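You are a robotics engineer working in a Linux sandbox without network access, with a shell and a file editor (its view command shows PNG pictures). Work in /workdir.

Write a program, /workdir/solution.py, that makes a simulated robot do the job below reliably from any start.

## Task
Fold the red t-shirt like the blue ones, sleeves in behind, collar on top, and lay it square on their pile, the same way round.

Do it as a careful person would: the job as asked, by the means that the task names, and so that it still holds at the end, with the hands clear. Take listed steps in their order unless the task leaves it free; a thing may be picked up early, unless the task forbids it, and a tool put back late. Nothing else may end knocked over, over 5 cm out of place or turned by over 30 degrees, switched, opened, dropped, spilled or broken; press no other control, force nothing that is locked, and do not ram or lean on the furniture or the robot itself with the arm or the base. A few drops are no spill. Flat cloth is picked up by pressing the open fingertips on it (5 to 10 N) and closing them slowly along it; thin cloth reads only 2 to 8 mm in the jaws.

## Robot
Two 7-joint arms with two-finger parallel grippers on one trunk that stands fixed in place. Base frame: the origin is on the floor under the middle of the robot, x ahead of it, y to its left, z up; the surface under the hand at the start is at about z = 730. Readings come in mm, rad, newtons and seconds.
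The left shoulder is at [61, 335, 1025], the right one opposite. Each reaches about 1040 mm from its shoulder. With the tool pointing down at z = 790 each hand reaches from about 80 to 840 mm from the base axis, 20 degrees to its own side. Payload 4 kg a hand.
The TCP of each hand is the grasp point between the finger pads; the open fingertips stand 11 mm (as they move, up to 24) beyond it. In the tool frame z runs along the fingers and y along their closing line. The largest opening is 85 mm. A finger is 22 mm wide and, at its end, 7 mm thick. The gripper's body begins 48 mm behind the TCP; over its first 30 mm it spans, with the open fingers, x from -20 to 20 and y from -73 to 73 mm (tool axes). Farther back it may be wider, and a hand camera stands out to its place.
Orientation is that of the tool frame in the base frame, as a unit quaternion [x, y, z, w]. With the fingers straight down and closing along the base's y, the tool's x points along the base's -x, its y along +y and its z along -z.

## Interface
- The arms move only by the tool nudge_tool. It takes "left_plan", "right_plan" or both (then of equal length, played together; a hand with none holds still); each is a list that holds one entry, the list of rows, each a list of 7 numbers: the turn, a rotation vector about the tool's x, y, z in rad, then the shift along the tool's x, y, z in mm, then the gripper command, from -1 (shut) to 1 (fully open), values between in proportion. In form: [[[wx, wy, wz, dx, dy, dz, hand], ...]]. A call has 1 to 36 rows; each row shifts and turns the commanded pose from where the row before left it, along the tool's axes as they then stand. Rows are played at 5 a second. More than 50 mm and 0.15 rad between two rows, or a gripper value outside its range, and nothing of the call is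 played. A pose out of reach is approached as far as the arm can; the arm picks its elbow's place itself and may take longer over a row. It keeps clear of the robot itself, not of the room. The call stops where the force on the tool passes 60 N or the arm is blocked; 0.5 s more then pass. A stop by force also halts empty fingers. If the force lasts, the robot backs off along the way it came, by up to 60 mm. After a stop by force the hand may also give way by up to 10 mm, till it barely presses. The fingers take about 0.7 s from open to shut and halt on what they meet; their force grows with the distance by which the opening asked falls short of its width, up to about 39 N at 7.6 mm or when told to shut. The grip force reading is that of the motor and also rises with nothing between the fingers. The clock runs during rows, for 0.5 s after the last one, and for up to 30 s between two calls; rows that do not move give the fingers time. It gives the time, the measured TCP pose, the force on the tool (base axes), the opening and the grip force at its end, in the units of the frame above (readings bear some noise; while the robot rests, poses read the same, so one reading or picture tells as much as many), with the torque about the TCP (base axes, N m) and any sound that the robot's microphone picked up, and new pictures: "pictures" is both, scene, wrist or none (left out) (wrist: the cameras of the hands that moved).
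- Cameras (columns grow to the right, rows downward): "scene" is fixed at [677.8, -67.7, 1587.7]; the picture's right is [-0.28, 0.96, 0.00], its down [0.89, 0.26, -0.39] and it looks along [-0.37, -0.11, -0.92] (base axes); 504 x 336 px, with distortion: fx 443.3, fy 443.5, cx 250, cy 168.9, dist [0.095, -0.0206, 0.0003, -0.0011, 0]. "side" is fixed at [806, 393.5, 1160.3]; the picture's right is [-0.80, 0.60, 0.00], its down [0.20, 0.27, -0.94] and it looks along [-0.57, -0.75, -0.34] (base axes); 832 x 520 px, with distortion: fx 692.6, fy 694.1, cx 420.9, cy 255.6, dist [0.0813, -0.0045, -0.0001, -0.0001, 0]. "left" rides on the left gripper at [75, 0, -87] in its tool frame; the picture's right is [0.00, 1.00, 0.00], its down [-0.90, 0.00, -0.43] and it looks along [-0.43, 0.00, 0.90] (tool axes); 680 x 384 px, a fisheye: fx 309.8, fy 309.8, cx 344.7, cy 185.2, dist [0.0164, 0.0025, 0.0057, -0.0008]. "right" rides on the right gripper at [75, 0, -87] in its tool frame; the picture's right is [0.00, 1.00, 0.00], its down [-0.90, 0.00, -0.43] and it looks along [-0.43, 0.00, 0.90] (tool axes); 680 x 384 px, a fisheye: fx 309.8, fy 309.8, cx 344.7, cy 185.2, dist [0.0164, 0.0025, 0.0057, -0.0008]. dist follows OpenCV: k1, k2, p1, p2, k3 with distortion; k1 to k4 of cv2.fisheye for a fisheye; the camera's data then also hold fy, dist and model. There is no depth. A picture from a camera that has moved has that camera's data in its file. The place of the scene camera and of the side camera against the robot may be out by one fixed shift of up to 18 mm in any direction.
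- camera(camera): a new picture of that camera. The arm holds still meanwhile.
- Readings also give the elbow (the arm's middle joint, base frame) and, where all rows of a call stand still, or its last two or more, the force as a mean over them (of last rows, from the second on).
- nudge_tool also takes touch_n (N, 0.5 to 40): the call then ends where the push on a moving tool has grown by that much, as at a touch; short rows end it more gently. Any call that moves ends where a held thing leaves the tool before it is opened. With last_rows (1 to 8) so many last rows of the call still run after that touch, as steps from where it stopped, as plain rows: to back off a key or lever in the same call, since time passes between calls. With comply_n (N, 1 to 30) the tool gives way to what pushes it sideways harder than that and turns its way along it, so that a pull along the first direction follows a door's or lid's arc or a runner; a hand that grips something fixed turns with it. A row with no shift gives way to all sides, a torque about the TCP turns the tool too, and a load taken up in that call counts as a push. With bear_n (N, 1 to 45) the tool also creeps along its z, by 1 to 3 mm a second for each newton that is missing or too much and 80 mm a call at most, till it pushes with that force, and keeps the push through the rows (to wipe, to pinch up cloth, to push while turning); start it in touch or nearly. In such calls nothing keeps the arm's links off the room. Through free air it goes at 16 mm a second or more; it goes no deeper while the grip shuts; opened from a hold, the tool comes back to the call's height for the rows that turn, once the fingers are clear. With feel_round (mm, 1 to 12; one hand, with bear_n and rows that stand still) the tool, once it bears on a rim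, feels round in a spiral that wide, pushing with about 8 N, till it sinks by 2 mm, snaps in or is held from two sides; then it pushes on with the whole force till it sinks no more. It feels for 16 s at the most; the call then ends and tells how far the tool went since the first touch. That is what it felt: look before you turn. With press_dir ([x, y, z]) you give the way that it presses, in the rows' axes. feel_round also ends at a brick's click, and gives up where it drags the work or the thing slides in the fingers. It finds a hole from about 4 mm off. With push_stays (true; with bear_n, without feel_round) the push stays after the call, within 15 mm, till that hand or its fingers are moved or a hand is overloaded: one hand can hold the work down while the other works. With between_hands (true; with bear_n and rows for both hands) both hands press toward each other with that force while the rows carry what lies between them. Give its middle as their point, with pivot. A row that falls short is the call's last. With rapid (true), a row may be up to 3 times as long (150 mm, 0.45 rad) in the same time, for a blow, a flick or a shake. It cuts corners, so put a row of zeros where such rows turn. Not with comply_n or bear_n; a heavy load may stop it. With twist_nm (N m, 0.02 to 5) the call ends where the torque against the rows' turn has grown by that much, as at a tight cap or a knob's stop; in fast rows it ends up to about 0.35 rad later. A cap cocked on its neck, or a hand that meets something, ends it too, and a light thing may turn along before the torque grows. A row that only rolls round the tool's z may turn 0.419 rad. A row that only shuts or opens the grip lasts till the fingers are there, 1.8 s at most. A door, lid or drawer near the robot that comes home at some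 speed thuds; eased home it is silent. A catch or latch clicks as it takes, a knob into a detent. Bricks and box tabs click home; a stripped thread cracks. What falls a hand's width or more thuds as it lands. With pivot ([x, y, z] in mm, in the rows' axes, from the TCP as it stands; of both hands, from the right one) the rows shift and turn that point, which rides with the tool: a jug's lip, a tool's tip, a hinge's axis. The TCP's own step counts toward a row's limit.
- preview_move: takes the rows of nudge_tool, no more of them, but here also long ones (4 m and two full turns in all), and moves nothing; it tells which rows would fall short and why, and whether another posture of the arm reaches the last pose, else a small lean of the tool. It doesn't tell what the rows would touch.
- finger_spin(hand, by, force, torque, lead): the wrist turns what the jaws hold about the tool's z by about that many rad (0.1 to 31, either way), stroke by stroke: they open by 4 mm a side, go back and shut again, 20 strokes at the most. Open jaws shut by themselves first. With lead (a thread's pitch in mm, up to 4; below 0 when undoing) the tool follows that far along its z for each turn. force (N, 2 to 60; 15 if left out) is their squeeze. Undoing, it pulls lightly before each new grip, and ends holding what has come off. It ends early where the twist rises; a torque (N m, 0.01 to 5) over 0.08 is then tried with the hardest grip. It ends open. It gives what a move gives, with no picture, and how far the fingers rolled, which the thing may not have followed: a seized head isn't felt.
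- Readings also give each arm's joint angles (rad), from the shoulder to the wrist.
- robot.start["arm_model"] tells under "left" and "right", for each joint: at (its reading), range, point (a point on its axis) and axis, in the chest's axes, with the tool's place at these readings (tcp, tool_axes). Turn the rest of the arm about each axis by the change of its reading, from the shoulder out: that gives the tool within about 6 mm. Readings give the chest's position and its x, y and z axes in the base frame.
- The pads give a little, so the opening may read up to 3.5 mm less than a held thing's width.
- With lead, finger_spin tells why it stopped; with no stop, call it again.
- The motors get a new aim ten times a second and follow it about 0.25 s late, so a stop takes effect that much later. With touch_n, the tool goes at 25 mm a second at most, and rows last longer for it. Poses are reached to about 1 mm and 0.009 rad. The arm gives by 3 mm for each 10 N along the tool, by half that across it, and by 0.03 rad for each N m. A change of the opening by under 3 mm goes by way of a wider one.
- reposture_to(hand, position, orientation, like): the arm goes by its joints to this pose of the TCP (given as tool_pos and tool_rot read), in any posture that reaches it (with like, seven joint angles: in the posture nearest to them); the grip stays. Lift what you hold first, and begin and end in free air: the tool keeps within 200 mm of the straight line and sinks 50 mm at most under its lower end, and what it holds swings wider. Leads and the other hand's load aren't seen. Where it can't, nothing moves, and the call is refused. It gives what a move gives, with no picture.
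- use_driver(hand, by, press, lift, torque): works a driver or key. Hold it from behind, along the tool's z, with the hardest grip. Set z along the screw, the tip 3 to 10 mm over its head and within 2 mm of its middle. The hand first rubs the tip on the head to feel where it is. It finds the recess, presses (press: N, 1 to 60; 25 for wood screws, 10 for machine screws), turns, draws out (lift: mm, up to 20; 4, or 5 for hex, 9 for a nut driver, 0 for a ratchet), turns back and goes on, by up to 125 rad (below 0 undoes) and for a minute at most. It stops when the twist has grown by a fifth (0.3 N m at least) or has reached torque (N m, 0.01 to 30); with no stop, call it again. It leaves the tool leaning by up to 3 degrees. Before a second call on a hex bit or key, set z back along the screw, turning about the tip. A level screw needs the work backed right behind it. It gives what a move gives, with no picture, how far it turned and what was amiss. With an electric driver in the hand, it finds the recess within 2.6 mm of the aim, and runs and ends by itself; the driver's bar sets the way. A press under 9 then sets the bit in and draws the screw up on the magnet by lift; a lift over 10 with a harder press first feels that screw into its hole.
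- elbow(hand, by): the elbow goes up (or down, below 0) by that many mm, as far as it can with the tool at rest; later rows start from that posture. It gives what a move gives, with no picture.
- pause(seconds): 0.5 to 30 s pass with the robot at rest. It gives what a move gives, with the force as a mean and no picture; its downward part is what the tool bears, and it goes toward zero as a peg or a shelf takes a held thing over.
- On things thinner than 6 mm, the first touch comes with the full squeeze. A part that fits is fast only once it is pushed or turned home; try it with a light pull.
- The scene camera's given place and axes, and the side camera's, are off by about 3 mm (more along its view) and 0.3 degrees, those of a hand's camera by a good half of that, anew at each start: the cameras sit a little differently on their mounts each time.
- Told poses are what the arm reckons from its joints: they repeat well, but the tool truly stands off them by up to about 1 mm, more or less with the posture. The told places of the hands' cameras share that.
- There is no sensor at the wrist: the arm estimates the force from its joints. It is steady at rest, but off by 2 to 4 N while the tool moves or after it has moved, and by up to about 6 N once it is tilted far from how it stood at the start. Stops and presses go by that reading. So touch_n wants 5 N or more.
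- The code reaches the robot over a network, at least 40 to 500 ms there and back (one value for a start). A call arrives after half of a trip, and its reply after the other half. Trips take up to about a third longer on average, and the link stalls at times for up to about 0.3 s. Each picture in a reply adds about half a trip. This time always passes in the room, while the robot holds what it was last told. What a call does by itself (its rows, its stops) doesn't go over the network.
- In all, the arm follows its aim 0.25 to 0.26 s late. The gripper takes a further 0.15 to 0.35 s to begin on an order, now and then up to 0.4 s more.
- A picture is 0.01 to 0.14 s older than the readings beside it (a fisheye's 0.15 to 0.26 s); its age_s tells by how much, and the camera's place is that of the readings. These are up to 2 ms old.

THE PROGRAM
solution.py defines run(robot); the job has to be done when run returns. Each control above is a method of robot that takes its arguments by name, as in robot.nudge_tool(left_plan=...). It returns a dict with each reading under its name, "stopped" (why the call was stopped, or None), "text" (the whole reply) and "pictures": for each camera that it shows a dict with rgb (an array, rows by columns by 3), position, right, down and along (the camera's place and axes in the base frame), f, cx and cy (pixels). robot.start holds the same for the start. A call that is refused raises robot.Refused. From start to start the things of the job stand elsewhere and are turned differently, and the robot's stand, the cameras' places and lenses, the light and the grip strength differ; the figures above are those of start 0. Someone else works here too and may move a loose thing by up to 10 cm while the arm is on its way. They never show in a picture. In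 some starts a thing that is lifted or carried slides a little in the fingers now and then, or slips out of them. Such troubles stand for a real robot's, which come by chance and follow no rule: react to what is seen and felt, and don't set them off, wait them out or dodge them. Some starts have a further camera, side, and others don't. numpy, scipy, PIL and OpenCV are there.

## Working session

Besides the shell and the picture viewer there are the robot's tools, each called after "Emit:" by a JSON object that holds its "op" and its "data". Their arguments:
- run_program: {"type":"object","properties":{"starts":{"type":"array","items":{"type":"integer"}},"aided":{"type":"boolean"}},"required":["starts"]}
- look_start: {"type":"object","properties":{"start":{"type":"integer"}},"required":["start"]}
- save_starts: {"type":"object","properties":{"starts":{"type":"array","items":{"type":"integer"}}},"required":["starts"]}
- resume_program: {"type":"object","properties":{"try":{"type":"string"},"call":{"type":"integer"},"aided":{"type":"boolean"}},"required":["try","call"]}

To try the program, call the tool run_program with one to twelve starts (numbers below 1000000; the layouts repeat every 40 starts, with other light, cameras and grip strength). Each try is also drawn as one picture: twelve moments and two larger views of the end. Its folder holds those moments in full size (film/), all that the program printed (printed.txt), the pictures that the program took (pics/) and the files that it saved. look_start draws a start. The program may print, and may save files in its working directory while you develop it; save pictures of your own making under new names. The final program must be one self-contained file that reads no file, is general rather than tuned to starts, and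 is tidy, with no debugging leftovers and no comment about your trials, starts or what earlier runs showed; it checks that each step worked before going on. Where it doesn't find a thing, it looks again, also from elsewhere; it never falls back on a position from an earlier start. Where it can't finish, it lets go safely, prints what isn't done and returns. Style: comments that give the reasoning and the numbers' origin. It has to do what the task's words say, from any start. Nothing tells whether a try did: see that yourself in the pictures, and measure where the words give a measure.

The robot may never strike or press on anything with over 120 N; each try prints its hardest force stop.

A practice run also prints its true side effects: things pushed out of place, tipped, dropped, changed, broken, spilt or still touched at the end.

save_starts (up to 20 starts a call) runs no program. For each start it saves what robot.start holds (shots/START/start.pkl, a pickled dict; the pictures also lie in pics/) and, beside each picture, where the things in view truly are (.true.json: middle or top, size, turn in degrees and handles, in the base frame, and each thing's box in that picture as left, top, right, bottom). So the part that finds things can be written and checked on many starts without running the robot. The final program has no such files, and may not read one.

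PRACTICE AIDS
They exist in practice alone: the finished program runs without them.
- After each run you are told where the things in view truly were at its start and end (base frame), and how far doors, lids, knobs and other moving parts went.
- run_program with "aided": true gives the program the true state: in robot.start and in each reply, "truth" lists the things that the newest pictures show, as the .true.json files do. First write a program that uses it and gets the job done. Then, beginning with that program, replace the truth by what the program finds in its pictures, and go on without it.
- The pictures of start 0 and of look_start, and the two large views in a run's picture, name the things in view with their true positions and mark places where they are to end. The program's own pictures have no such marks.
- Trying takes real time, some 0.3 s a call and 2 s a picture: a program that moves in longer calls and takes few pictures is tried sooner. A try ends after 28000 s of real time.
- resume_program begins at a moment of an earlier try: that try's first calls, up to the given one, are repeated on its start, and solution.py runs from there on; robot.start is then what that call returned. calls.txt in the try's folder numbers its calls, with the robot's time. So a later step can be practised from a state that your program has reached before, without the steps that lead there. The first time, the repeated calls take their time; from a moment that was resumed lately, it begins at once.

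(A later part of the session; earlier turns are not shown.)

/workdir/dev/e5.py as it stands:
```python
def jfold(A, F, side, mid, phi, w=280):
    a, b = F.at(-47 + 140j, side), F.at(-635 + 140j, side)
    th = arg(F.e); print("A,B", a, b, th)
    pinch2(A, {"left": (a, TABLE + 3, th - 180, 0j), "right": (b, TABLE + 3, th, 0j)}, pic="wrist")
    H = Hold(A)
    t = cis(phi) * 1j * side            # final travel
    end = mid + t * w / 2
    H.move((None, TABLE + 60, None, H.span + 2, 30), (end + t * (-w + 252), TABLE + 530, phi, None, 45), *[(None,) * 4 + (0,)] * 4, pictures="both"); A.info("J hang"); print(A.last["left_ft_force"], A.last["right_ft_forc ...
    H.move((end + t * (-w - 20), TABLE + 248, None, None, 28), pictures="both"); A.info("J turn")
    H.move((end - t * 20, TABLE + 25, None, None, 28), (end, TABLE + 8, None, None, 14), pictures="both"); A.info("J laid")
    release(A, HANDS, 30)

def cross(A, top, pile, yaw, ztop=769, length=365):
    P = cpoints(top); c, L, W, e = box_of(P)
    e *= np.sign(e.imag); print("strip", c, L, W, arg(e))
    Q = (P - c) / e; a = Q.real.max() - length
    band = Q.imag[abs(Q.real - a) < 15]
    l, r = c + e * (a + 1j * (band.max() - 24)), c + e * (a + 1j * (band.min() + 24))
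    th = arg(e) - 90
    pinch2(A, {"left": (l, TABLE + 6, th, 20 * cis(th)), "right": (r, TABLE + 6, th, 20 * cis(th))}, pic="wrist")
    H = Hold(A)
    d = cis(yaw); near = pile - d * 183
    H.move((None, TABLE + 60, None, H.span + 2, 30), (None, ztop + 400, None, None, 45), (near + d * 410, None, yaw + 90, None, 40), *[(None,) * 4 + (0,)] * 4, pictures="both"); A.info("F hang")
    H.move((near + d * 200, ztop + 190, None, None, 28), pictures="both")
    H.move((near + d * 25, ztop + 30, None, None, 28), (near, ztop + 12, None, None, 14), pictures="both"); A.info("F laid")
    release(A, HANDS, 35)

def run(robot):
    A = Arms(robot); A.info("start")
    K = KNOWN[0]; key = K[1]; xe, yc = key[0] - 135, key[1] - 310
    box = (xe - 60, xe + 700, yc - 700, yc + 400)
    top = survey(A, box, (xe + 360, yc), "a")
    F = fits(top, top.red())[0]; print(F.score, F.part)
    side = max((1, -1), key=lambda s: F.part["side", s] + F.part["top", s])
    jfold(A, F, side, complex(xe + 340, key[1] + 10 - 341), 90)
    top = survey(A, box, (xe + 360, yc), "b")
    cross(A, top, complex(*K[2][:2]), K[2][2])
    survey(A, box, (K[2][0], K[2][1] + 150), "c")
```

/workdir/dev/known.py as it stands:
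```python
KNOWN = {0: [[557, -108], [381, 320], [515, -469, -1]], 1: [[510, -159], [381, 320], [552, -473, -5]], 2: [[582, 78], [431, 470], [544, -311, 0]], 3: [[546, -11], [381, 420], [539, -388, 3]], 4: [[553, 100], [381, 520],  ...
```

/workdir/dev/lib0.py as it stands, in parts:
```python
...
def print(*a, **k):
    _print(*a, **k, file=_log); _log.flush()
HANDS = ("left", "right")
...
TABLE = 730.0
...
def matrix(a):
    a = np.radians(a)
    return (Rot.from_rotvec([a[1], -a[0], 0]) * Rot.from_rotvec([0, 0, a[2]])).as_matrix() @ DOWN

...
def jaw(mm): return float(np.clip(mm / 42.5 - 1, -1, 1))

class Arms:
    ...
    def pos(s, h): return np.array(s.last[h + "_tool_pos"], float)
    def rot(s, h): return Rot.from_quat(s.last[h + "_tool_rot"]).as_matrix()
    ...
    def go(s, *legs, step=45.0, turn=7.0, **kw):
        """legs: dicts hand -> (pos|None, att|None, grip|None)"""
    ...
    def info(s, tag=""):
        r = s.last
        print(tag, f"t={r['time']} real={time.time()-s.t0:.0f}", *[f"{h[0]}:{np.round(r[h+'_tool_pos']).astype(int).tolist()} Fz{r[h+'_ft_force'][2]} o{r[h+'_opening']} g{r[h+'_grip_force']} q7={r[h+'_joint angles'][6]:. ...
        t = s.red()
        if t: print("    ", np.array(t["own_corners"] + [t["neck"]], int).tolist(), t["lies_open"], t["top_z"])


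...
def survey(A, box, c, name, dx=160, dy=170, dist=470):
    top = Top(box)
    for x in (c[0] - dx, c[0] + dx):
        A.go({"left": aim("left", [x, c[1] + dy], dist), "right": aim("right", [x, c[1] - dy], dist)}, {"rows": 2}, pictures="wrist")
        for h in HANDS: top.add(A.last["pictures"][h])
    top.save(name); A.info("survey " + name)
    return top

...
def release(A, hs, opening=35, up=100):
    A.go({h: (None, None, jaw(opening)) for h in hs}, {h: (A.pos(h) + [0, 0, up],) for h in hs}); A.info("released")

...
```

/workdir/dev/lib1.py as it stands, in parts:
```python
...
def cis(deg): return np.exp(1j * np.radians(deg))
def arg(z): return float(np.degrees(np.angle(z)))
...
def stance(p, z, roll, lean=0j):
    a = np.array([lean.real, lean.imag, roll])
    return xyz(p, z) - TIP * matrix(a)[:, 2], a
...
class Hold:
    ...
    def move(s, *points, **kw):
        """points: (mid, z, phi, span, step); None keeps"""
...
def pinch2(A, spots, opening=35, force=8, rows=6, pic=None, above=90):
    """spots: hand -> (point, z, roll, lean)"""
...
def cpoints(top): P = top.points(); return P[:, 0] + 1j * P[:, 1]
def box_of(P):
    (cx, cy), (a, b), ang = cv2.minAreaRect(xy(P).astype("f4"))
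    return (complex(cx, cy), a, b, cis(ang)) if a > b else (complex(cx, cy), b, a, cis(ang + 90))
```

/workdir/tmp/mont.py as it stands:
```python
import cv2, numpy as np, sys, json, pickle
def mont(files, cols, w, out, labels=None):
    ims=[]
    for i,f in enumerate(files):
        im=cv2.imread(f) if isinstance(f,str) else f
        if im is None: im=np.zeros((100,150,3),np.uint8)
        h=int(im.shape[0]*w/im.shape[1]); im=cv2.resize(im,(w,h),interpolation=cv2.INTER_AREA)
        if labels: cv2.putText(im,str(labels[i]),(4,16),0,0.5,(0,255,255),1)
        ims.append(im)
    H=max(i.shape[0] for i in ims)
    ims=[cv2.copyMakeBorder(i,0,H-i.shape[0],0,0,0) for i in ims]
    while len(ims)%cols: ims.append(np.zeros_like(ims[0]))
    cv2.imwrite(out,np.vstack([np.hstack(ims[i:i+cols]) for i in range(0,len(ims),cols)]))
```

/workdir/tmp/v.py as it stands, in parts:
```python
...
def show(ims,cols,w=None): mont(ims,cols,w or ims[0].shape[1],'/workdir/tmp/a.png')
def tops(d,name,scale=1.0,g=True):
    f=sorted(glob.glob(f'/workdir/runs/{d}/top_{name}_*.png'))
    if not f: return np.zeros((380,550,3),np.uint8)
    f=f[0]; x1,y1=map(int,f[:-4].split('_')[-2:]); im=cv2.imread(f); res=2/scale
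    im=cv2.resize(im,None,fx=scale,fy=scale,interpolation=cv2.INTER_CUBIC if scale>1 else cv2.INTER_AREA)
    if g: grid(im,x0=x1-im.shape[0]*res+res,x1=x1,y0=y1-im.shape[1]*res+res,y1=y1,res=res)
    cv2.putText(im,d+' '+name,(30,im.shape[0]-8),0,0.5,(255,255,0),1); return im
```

View /workdir/tmp/a.png

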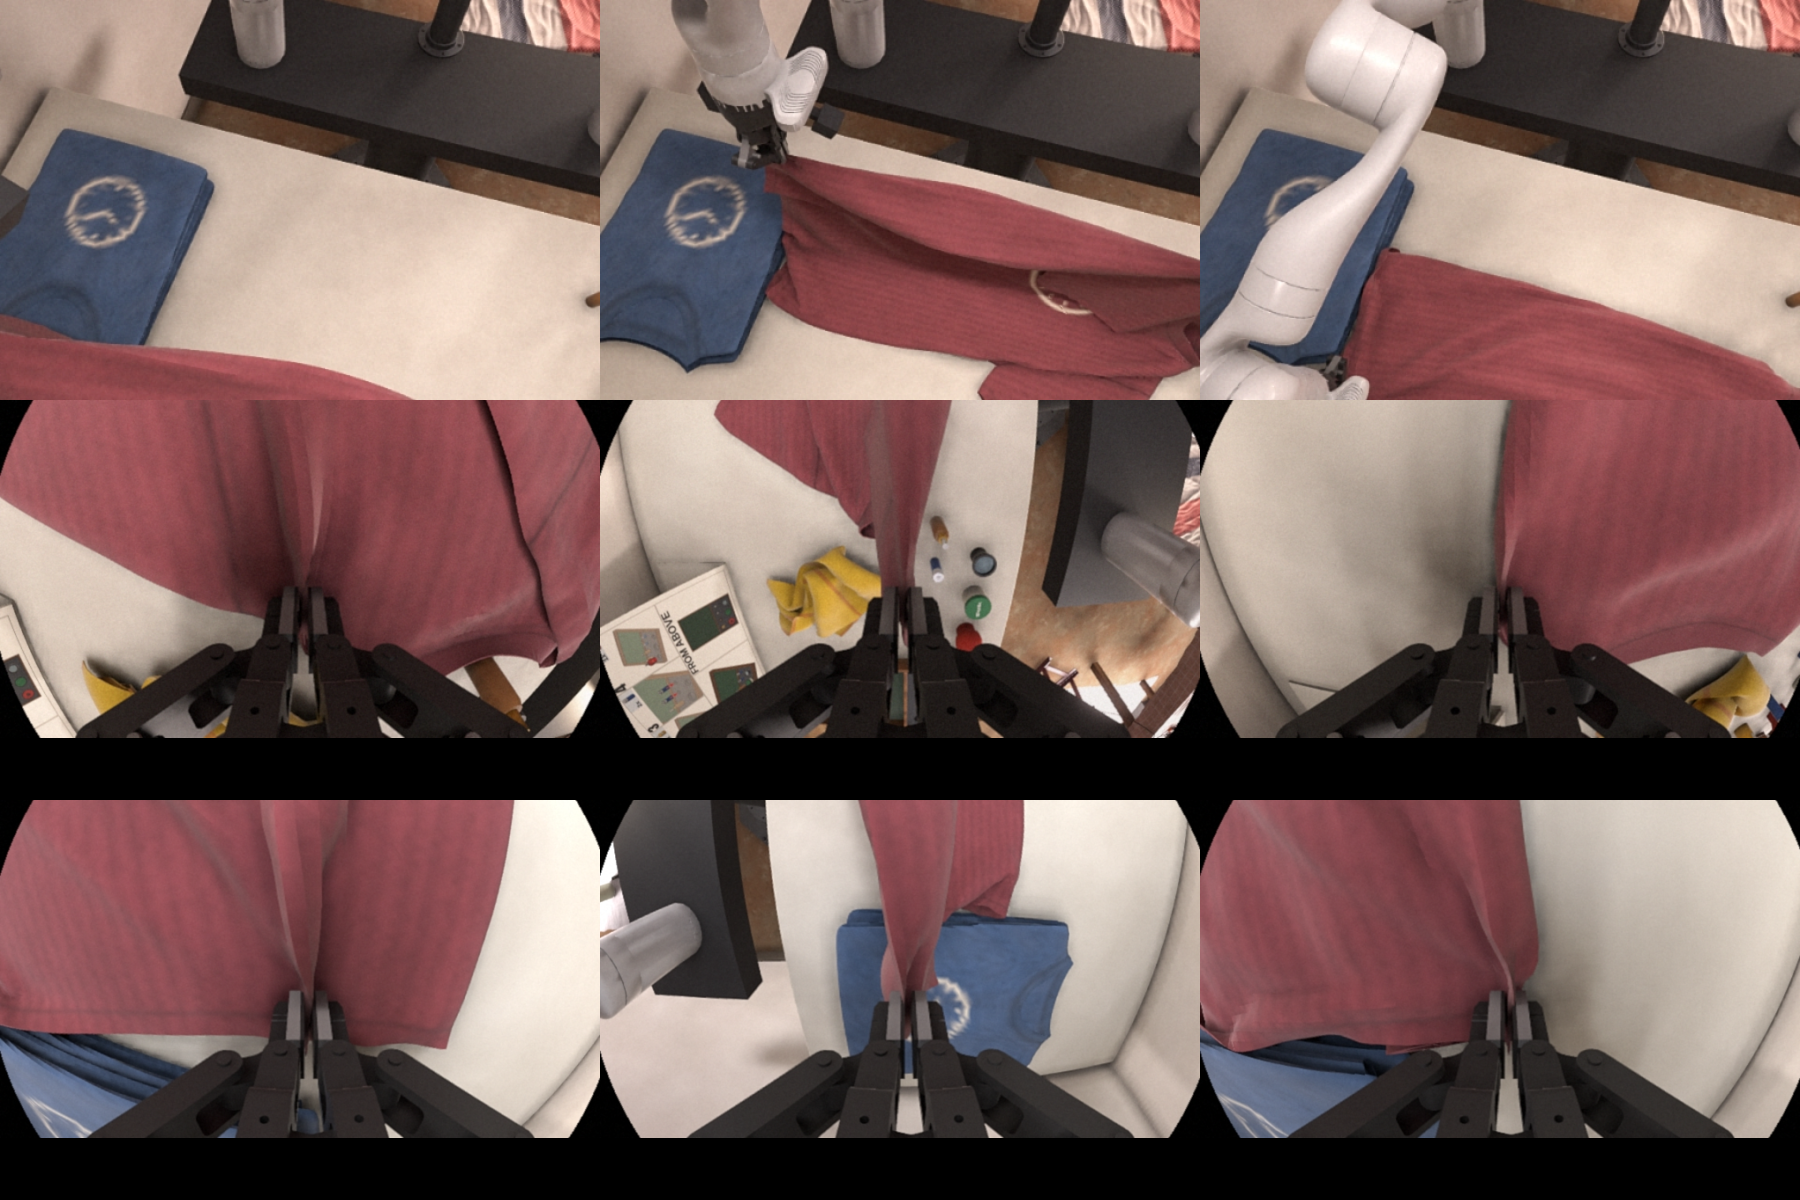

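```bash
cd /workdir; python3 - <<'E'
s=open('dev/e5.py').read()
s=s.replace("H.span + 2, 30), (end + t * (-w + 252), TABLE + 530,","H.span + 10, 30), (end + t * (-w - 25 + 235), TABLE + 530,")
s=s.replace("(end + t * (-w - 20), TABLE + 248,","(end + t * (-w - 25), TABLE + 295,")
s=s.replace("(end - t * 20, TABLE + 25, None, None, 28)","(end - t * 25, TABLE + 25, None, None, 28)")
s=s.replace("key[1] + 10 - 341","key[1] + 22 - 341")
s=s.replace("H.span + 2, 30), (None, ztop","H.span + 4, 30), (None, ztop")
s=s.replace("""    H = Hold(A)
    d = cis""","""    if min(A.last[h + "_opening"] for h in HANDS) < 1: return
    H = Hold(A)
    d = cis""")
open('dev/e5.py','w').write(s)
E
cat dev/known.py dev/lib0.py dev/fit.py dev/lib1.py dev/e5.py > solution.py
```

```text
(no output)
```

Emit:
{"op": "resume_program", "data": {"try": "006_start0", "call": 19, "aided": true}}

```text
start 0: the program ran to its end; ended at 134 s after 14 calls; force stops 0; side effects: none; picture: runs/009_start0/film.png
truly, at the start (base frame, mm): red t-shirt middle [557.0, -108.0, 769.0], its own corners (two of the hem, then the upper outer ends) [[518.0, -235.0, 732.0], [540.0, -155.0, 732.0], [626.0, -119.0, 731.0], [439.0, -193.0, 731.0]], the middle of its top edge [562.0, 13.0, 732.0], 14% lying open; folded blue t-shirt middle [515.0, -469.0, 759.0], turned -91.0 degrees; folded blue t-shirt middle [532.0, -466.0, 739.0], turned -93.0 degrees; winding key middle [381.0, 320.0, 774.0], turned -90.0 degrees; blue cell middle [381.0, 380.0, 755.0], turned -90.0 degrees; eye loupe middle [316.0, 370.0, 748.0], turned -90.0 degrees
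truly, at the end (base frame, mm): red t-shirt middle [588.0, 33.0, 737.0], its own corners (two of the hem, then the upper outer ends) [[652.0, -323.0, 744.0], [522.0, -320.0, 735.0], [658.0, 179.0, 731.0], [548.0, 229.0, 737.0]], the middle of its top edge [575.0, 337.0, 732.0], 52% lying open; folded blue t-shirt middle [515.0, -469.0, 759.0], turned -91.0 degrees; folded blue t-shirt middle [532.0, -466.0, 739.0], turned -93.0 degrees
```

```bash
cd /workdir; cat runs/009_start0/log.txt; ls runs/009_start0/pics | grep png | tr '\n' ' '; cat > tmp/q.py <<'E'
exec(open('tmp/v.py').read())
show([tops('009_start0',n,1.6) for n in 'bc'],2)
E
python3 tmp/q.py
```

```text
start t=82.3 real=0 l:[301, 461, 1100] Fz-0.4 o64.4 g0.1 q7=-0.1 r:[582, -71, 1279] Fz-0.4 o83.6 g0.1 q7=0.2
     [[734, -263, 732], [354, -346, 772], [514, 123, 741], [714, 278, 732], [343, 305, 752]] 0.72 787.0
survey a t=87.6 real=11 l:[696, 196, 1096] Fz0.9 o85.3 g0.1 q7=0.1 r:[695, -178, 1094] Fz-0.5 o83.6 g0.1 q7=0.3
     [[734, -263, 732], [354, -346, 772], [514, 123, 741], [714, 278, 732], [343, 305, 752]] 0.72 787.0
177 {('under', 1): 0.0, ('cuff', -1): 1.0, ('neck', -1): 0.4, ('cuff', 1): 0.0, ('neck', 1): 0.5, ('shoulder', -1): 1.0, ('side', -1): 1.0, ('shoulder', 1): 0.0, ('side', 1): 0.0, ('top', -1): 1.0, ('hem', -1): 1.0, ('top', 1): 0.0, ('hem', 1): 0.8, ('under', -1): 1.0}
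A,B (498.7360239232958+307.341342446851j) (643.7141146358674-262.505438024301j) 104.27412515008226
above t=91.9 real=18 l:[496, 307, 768] Fz-0.1 o34.9 g0.1 q7=1.2 r:[644, -262, 767] Fz0.4 o35.1 g0.0 q7=2.0
     [[734, -263, 732], [354, -346, 772], [514, 123, 741], [714, 278, 732], [343, 305, 752]] 0.72 787.0
shut t=99.5 real=88 l:[498, 307, 756] Fz7.9 o2.8 g39.1 q7=1.2 r:[646, -262, 756] Fz7.4 o3.6 g38.9 q7=2.1
     [[721, -272, 732], [353, -344, 772], [517, 122, 742], [703, 290, 732], [358, 305, 754]] 0.71 786.0
  short left 5
  short right 6
J hang t=104.2 real=144 l:[647, 302, 1275] Fz-1.4 o2.8 g38.9 q7=1.5 r:[649, -298, 1274] Fz-1.0 o3.2 g38.8 q7=1.7
     [[667, -324, 1184], [627, -320, 914], [639, 182, 758], [697, 234, 1065], [641, 332, 1108]] 0.13 1268.0
[0.6, 0.1, -1.4] [-1.5, -1.0, -1.0]
J turn t=107.3 real=172 l:[422, 300, 1047] Fz-1.0 o2.8 g38.9 q7=1.4 r:[422, -298, 1046] Fz0.3 o3.2 g38.8 q7=1.6
     [[432, -324, 951], [481, -318, 739], [635, 178, 732], [448, 233, 831], [421, 336, 881]] 0.3 1037.0
J laid t=111.4 real=220 l:[724, 299, 759] Fz1.4 o2.8 g38.8 q7=1.5 r:[724, -298, 760] Fz1.3 o3.2 g38.6 q7=1.7
     [[662, -326, 742], [522, -320, 735], [658, 179, 731], [549, 230, 738], [582, 336, 735]] 0.52 758.0
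released t=113.7 real=241 l:[723, 299, 857] Fz-0.9 o29.5 g0.1 q7=1.5 r:[724, -299, 859] Fz0.4 o30.0 g0.0 q7=1.7
     [[652, -323, 744], [522, -320, 735], [658, 179, 731], [548, 229, 737], [575, 337, 732]] 0.52 757.0
survey b t=119.6 real=251 l:[695, 196, 1096] Fz-0.1 o84.8 g0.0 q7=0.0 r:[695, -178, 1095] Fz-0.2 o85.3 g0.0 q7=0.3
     [[652, -323, 744], [522, -320, 735], [658, 179, 731], [548, 229, 737], [575, 337, 732]] 0.52 757.0
strip (588.5994873046875+15.63812255859375j) 690.689208984375 285.7893371582031 90.68206042051315
   > left hand out of reach, approached as far as the arm can: row 8 (row 8: the arm would meet the other arm; short by 34.0 mm and 0.017 rad)
  short left 141 [462.42340075  -5.52082313 768.67323766] [508.8  34.5 895.5]
  short right 107 [688.3641689   -2.83105198 768.67323766] [690.3 -22.9 873.3]
above t=123.2 real=254 l:[509, 34, 896] Fz-0.5 o40.7 g0.0 q7=-0.8 r:[690, -23, 873] Fz0.2 o41.2 g0.0 q7=-0.2
     [[652, -323, 744], [522, -320, 735], [658, 179, 731], [548, 229, 737], [575, 337, 732]] 0.52 757.0
shut t=126.8 real=260 l:[523, 34, 857] Fz-0.8 o0.0 g31.0 q7=-0.8 r:[698, -23, 854] Fz0.7 o0.0 g31.4 q7=-0.2
     [[652, -323, 744], [522, -320, 735], [658, 179, 731], [548, 229, 737], [575, 337, 732]] 0.52 757.0
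survey c t=134.3 real=271 l:[603, -94, 1090] Fz-0.7 o85.3 g0.0 q7=-0.0 r:[623, -476, 1098] Fz0.4 o85.3 g0.1 q7=0.4
     [[652, -323, 744], [522, -320, 735], [658, 179, 731], [548, 229, 737], [575, 337, 732]] 0.52 757.0
031_right.png 032_left.png 032_right.png 034_left.png 034_right.png 037_left.png 037_right.png 039_left.png 039_right.png 039_scene.png 040_left.png 040_right.png 040_scene.png 041_left.png 041_right.png 041_scene.png 043_left.png 043_right.png 044_left.png 044_right.png 047_left.png 047_right.png 049_left.png 049_right.png 050_left.png 050_right.png 
```

View /workdir/tmp/a.png

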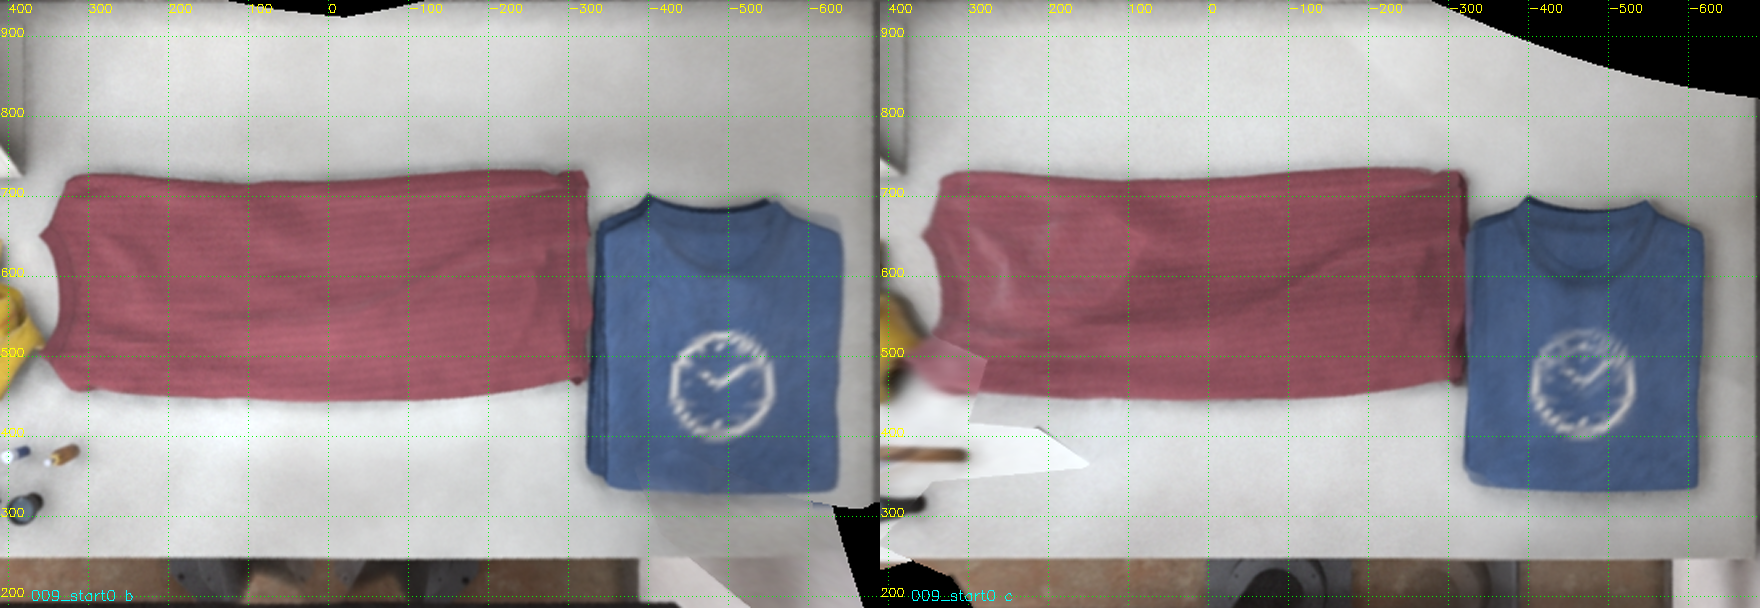

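```bash
cd /workdir; cat >> dev/lib1.py <<'E'

def preview(A, *legs):
    args = {}
    for h in legs[0]:
        p, R, rows = A.pos(h), A.rot(h), []
        for l in legs:
            q, Q = l[h][0], matrix(l[h][1])
            rows.append([float(v) for v in (*Rot.from_matrix(R.T @ Q).as_rotvec(), *(R.T @ (q - p)), A.grip[h])]); p, R = q, Q
        args[h + "_plan"] = [rows]
    return A.robot.preview_move(**args)
E
cat > dev/e6.py <<'E'
def cross(A, top, pile, yaw, ztop=769, length=365):
    P = cpoints(top); c, L, W, e = box_of(P)
    e *= np.sign(e.imag); print("strip", c, L, W, arg(e))
    Q = (P - c) / e; a = Q.real.max() - length
    band = Q.imag[abs(Q.real - a) < 15]
    l, r = c + e * (a + 1j * (band.max() - 24)), c + e * (a + 1j * (band.min() + 24))
    th = arg(e) - 90
    A.go({"left": (*stance(l + 100j, 900, th, 20 * cis(th)), jaw(35)), "right": (*stance(r - 100j, 900, th), jaw(35))})
    for ll, lr in [(20, 20), (0, 0), (20, 0), (20, 10), (30, 20), (10, 0)]:
        for sp in (240, 220, 200, 180):
            m = (l + r) / 2
            rr = preview(A, {"left": stance(m - sp / 2 * cis(th), 760, th, ll * cis(th)), "right": stance(m + sp / 2 * cis(th), 760, th, lr * cis(th))})
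            print(ll, lr, sp, {k: v for k, v in rr.items() if k in ("stopped", "text")}, list(rr))
    pinch2(A, {"left": (l, TABLE + 6, th, 22 * cis(th)), "right": (r, TABLE + 6, th, 0j)}, pic="wrist")
    if min(A.last[h + "_opening"] for h in HANDS) < 1: return
    H = Hold(A)
    d = cis(yaw); near = pile - d * 183
    H.move((None, TABLE + 60, None, H.span + 4, 30), (None, ztop + 400, None, None, 45), pictures="both"); A.info("F up")
    H.lean["left"] *= 1.4; H.lean["right"] = -15 + 0j
    H.move((near + d * 410, None, yaw + 90, None, 40), *[(None,) * 4 + (0,)] * 4, pictures="both"); A.info("F hang")
    H.move((near + d * 200, ztop + 190, None, None, 28), pictures="both")
    H.move((near + d * 25, ztop + 30, None, None, 28), (near, ztop + 12, None, None, 14), pictures="both"); A.info("F laid")
    release(A, HANDS, 35)

def run(robot):
    A = Arms(robot); A.info("start")
    K = KNOWN[0]; key = K[1]; xe, yc = key[0] - 135, key[1] - 310
    box = (xe - 60, xe + 700, yc - 700, yc + 400)
    top = survey(A, box, (xe + 360, yc), "b")
    cross(A, top, complex(*K[2][:2]), K[2][2])
    survey(A, box, (K[2][0], K[2][1] + 150), "c")
E
cat dev/known.py dev/lib0.py dev/fit.py dev/lib1.py dev/e6.py > solution.py; tail -9 runs/009_start0/calls.txt
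```

```text
25 107.3 s nudge_tool
26 111.4 s nudge_tool
27 113.7 s nudge_tool
28 117.1 s nudge_tool
29 119.6 s nudge_tool
30 123.2 s nudge_tool
31 126.8 s nudge_tool
32 130.9 s nudge_tool
33 134.3 s nudge_tool
```

Emit:
{"op": "resume_program", "data": {"try": "009_start0", "call": 27, "aided": true}}

```text
start 0: the program ran to its end; ended at 150 s after 36 calls; force stops 0; side effects: none; picture: runs/010_start0/film.png
truly, at the start (base frame, mm): red t-shirt middle [557.0, -108.0, 769.0], its own corners (two of the hem, then the upper outer ends) [[518.0, -235.0, 732.0], [540.0, -155.0, 732.0], [626.0, -119.0, 731.0], [439.0, -193.0, 731.0]], the middle of its top edge [562.0, 13.0, 732.0], 14% lying open; folded blue t-shirt middle [515.0, -469.0, 759.0], turned -91.0 degrees; folded blue t-shirt middle [532.0, -466.0, 739.0], turned -93.0 degrees; winding key middle [381.0, 320.0, 774.0], turned -90.0 degrees; blue cell middle [381.0, 380.0, 755.0], turned -90.0 degrees; eye loupe middle [316.0, 370.0, 748.0], turned -90.0 degrees
truly, at the end (base frame, mm): red t-shirt middle [495.0, -427.0, 782.0], its own corners (two of the hem, then the upper outer ends) [[622.0, -459.0, 776.0], [566.0, -306.0, 733.0], [597.0, -344.0, 786.0], [597.0, -439.0, 775.0]], the middle of its top edge [644.0, -403.0, 772.0], 30% lying open; folded blue t-shirt middle [515.0, -469.0, 759.0], turned -91.0 degrees; folded blue t-shirt middle [532.0, -466.0, 739.0], turned -93.0 degrees
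```

```bash
cd /workdir; cut -c1-330 runs/010_start0/log.txt; ls runs/010_start0/pics | grep png | tr '\n' ' '; cat > tmp/q.py <<'E'
exec(open('tmp/v.py').read())
show([tops('010_start0',n,1.6) for n in 'bc'],2)
E
python3 tmp/q.py
```

```text
start t=113.7 real=0 l:[723, 299, 857] Fz-0.9 o29.5 g0.0 q7=1.5 r:[724, -299, 860] Fz0.4 o30.0 g0.0 q7=1.7
     [[652, -323, 744], [522, -320, 735], [658, 179, 731], [548, 229, 737], [575, 337, 732]] 0.52 757.0
survey b t=119.7 real=11 l:[695, 195, 1095] Fz-0.2 o85.3 g0.0 q7=0.0 r:[695, -178, 1094] Fz-0.1 o85.3 g0.1 q7=0.3
     [[652, -323, 744], [522, -320, 735], [658, 179, 731], [548, 229, 737], [575, 337, 732]] 0.52 757.0
strip (588.5996704101562+15.626220703125j) 690.7130126953125 285.7893371582031 90.68206042051315
20 20 240 {'stopped': None, 'text': 'every row is in reach'} ['stopped', 'text', 'every row is in reach', 'truth', 'pictures']
20 20 220 {'stopped': None, 'text': 'every row is in reach'} ['stopped', 'text', 'every row is in reach', 'truth', 'pictures']
20 20 200 {'stopped': None, 'text': 'every row is in reach'} ['stopped', 'text', 'every row is in reach', 'truth', 'pictures']
20 20 180 {'stopped': None, 'text': 'every row is in reach'} ['stopped', 'text', 'every row is in reach', 'truth', 'pictures']
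0 0 240 {'stopped': None, 'text': 'left hand would fall short: row 1 (row 1: the arm would meet the other arm; short by 23.0 mm and 0.052 rad; another posture of the arm reaches the last pose)'} ['stopped', 'text', 'left hand would fall short', 'truth', 'pictures']
0 0 220 {'stopped': None, 'text': 'every row is in reach'} ['stopped', 'text', 'every row is in reach', 'truth', 'pictures']
0 0 200 {'stopped': None, 'text': 'left hand would fall short: row 1 (row 1: the arm would meet the other arm; short by 65.0 mm and 0.122 rad; another posture of the arm reaches the last pose)'} ['stopped', 'text', 'left hand would fall short', 'truth', 'pictures']
0 0 180 {'stopped': None, 'text': 'left hand would fall short: row 1 (row 1: the arm would meet the other arm; short by 56.0 mm and 0.105 rad; another posture of the arm reaches the last pose)'} ['stopped', 'text', 'left hand would fall short', 'truth', 'pictures']
20 0 240 {'stopped': None, 'text': 'every row is in reach'} ['stopped', 'text', 'every row is in reach', 'truth', 'pictures']
20 0 220 {'stopped': None, 'text': 'every row is in reach'} ['stopped', 'text', 'every row is in reach', 'truth', 'pictures']
20 0 200 {'stopped': None, 'text': 'left hand would fall short: row 1 (row 1: the arm would meet the other arm; short by 20.0 mm and 0.0 rad; another posture of the arm reaches the last pose)'} ['stopped', 'text', 'left hand would fall short', 'truth', 'pictures']
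20 0 180 {'stopped': None, 'text': 'left hand would fall short: row 1 (row 1: the arm would meet the other arm; short by 30.0 mm and 0.0 rad; another posture of the arm reaches the last pose)'} ['stopped', 'text', 'left hand would fall short', 'truth', 'pictures']
20 10 240 {'stopped': None, 'text': 'left hand would fall short: row 1 (row 1: the arm would meet the other arm; short by 23.0 mm and 0.0 rad; another posture of the arm reaches the last pose)'} ['stopped', 'text', 'left hand would fall short', 'truth', 'pictures']
20 10 220 {'stopped': None, 'text': 'left hand would fall short: row 1 (row 1: the arm would meet the other arm; short by 34.0 mm and 0.0 rad; another posture of the arm reaches the last pose)'} ['stopped', 'text', 'left hand would fall short', 'truth', 'pictures']
20 10 200 {'stopped': None, 'text': 'left hand would fall short: row 1 (row 1: the arm would meet the other arm; short by 34.0 mm and 0.0 rad; another posture of the arm reaches the last pose)'} ['stopped', 'text', 'left hand would fall short', 'truth', 'pictures']
20 10 180 {'stopped': None, 'text': 'left hand would fall short: row 1 (row 1: the arm would meet the other arm; short by 34.0 mm and 0.0 rad; another posture of the arm reaches the last pose)'} ['stopped', 'text', 'left hand would fall short', 'truth', 'pictures']
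30 20 240 {'stopped': None, 'text': 'every row is in reach'} ['stopped', 'text', 'every row is in reach', 'truth', 'pictures']
30 20 220 {'stopped': None, 'text': 'every row is in reach'} ['stopped', 'text', 'every row is in reach', 'truth', 'pictures']
30 20 200 {'stopped': None, 'text': 'every row is in reach'} ['stopped', 'text', 'every row is in reach', 'truth', 'pictures']
30 20 180 {'stopped': None, 'text': 'every row is in reach'} ['stopped', 'text', 'every row is in reach', 'truth', 'pictures']
10 0 240 {'stopped': None, 'text': 'left hand would fall short: row 1 (row 1: the arm would meet the other arm; short by 12.0 mm and 0.017 rad; another posture of the arm reaches the last pose)'} ['stopped', 'text', 'left hand would fall short', 'truth', 'pictures']
10 0 220 {'stopped': None, 'text': 'left hand would fall short: row 1 (row 1: the arm would meet the other arm; short by 42.0 mm and 0.035 rad; another posture of the arm reaches the last pose)'} ['stopped', 'text', 'left hand would fall short', 'truth', 'pictures']
10 0 200 {'stopped': None, 'text': 'left hand would fall short: row 1 (row 1: the arm would meet the other arm; short by 51.0 mm and 0.052 rad; another posture of the arm reaches the last pose)'} ['stopped', 'text', 'left hand would fall short', 'truth', 'pictures']
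10 0 180 {'stopped': None, 'text': 'every row is in reach'} ['stopped', 'text', 'every row is in reach', 'truth', 'pictures']
above t=125.5 real=33 l:[462, -6, 767] Fz0.4 o35.1 g0.0 q7=-1.2 r:[696, -3, 770] Fz1.0 o35.6 g0.0 q7=-0.3
     [[652, -323, 744], [522, -320, 735], [658, 179, 731], [548, 229, 737], [574, 337, 732]] 0.52 757.0
shut t=129.5 real=77 l:[469, -7, 758] Fz9.1 o5.6 g5.5 q7=-1.2 r:[698, -3, 758] Fz6.9 o3.2 g12.2 q7=-0.3
     [[658, -309, 743], [524, -316, 732], [657, 176, 731], [544, 221, 737], [567, 327, 732]] 0.51 757.0
   > left hand out of reach, approached as far as the arm can: row 3 (row 3: the arm would meet the other arm; short by 5.0 mm and 0.0 rad)
  short left 347
  short right 341
F up t=131.3 real=102 l:[466, -6, 842] Fz-1.2 o2.0 g39.2 q7=-1.1 r:[698, -4, 848] Fz-0.7 o2.4 g10.5 q7=-0.3
     [[658, -281, 744], [531, -292, 732], [654, 159, 731], [541, 199, 737], [561, 305, 732]] 0.47 833.0
   > left hand out of reach, approached as far as the arm can: row 3 (row 3: the arm would meet the other arm; short by 8.0 mm and 0.017 rad)
  short left 458
  short right 577
F hang t=133.5 real=131 l:[474, -18, 982] Fz-0.8 o2.0 g38.7 q7=-0.9 r:[701, -35, 990] Fz-0.5 o2.4 g10.3 q7=-0.3
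     [[668, -170, 743], [551, -198, 732], [596, -38, 731], [597, -12, 733], [609, 162, 732]] 0.29 982.0
  short right 65
F laid t=141.2 real=239 l:[333, -341, 801] Fz1.3 o2.4 g39.5 q7=0.4 r:[329, -572, 804] Fz-0.2 o2.4 g9.0 q7=-0.1
     [[623, -458, 776], [566, -305, 733], [597, -344, 787], [597, -439, 775], [644, -403, 773]] 0.3 818.0
released t=143.4 real=267 l:[333, -342, 901] Fz0.1 o35.1 g0.0 q7=0.4 r:[328, -573, 903] Fz-0.3 o35.1 g0.0 q7=-0.4
     [[622, -459, 776], [566, -306, 733], [597, -344, 786], [597, -439, 775], [644, -403, 772]] 0.3 819.0
survey c t=149.5 real=277 l:[604, -92, 1090] Fz-0.4 o85.3 g0.0 q7=-0.1 r:[623, -477, 1099] Fz0.5 o84.8 g0.0 q7=-0.3
     [[622, -459, 776], [566, -306, 733], [597, -344, 786], [597, -439, 775], [644, -403, 772]] 0.3 819.0
046_left.png 046_right.png 047_left.png 047_right.png 075_left.png 075_right.png 077_left.png 077_right.png 077_scene.png 078_left.png 078_right.png 078_scene.png 079_left.png 079_right.png 079_scene.png 080_left.png 080_right.png 080_scene.png 082_left.png 082_right.png 083_left.png 083_right.png 
```

View /workdir/tmp/a.png

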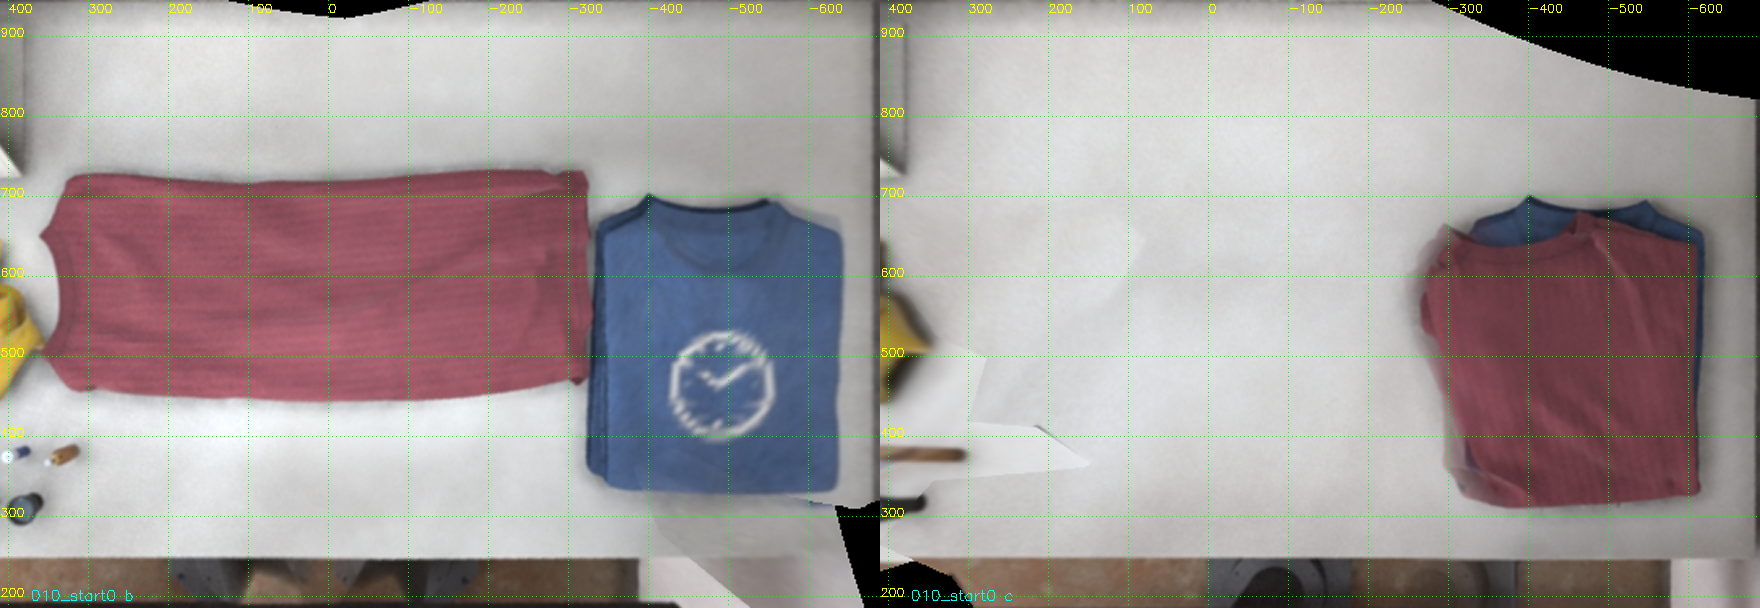

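View /workdir/runs/010_start0/film.png

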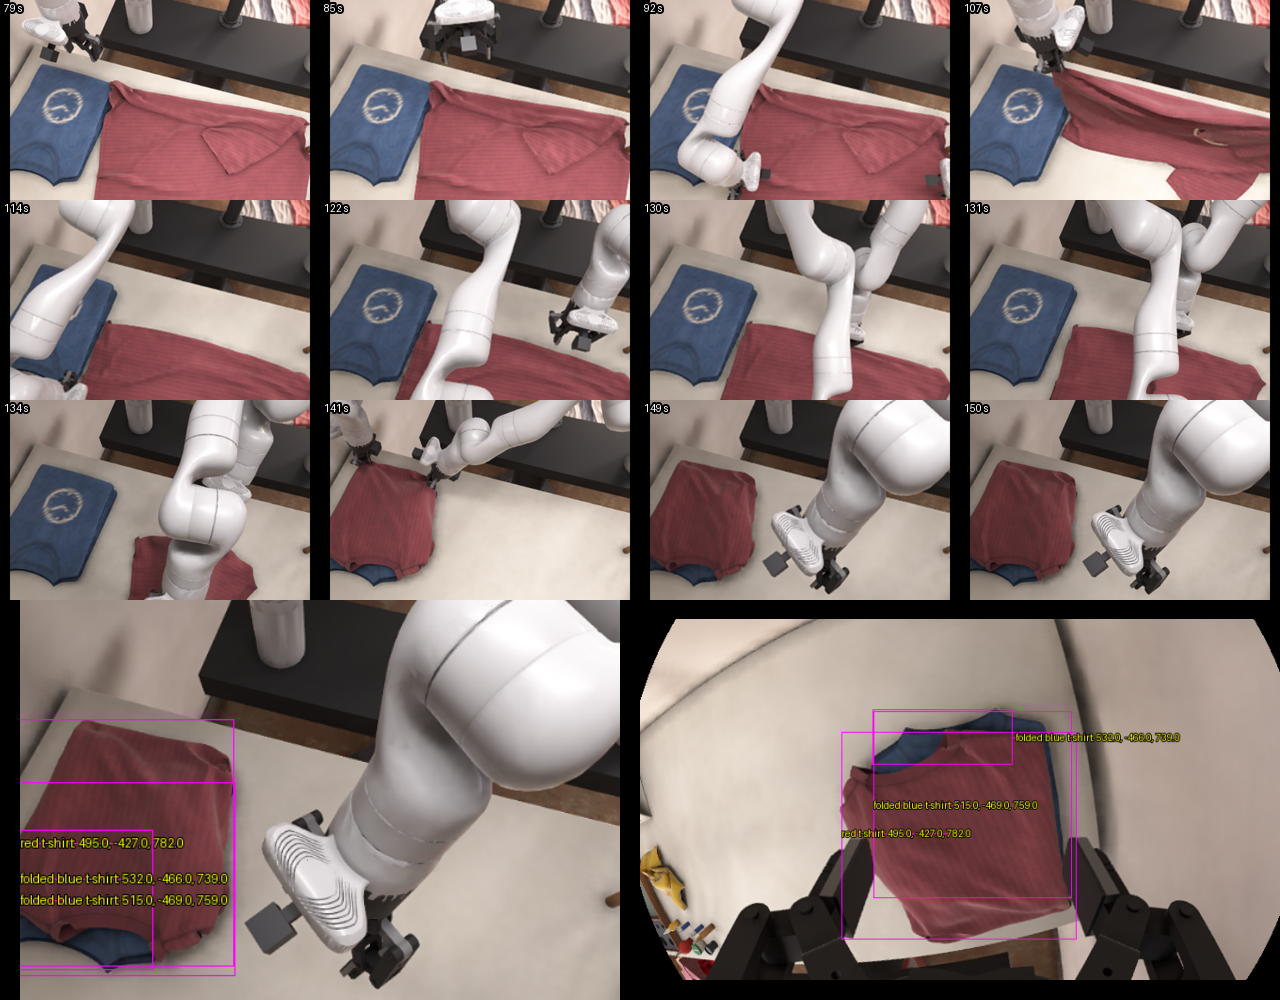

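```bash
cd /workdir; cat > tmp/q.py <<'E'
exec(open('tmp/v.py').read())
d='runs/010_start0/pics/'
show([cv2.imread(d+f) for f in ['075_left.png','075_right.png','077_scene.png','078_scene.png','079_scene.png','080_scene.png']],3,600)
E
python3 tmp/q.py; ls runs/010_start0/film; cat runs/010_start0/pics/077_left.json
```

```text
00_79s.png
01_85s.png
02_92s.png
03_107s.png
04_114s.png
05_122s.png
06_130s.png
07_131s.png
08_134s.png
09_141s.png
10_149s.png
11_150s.png
{"position": [503.3, -6.1, 950.8], "right": [0.0112, -1.0, -0.0012], "down": [-0.998, -0.0113, 0.0625], "along": [-0.0625, 0.0005, -0.998], "f": 309.8, "cx": 344.7, "cy": 185.2, "fy": 309.8, "dist": [0.0164, 0.0025, 0.0057, -0.0008], "model": "fisheye", "age_s": 0.189}
```

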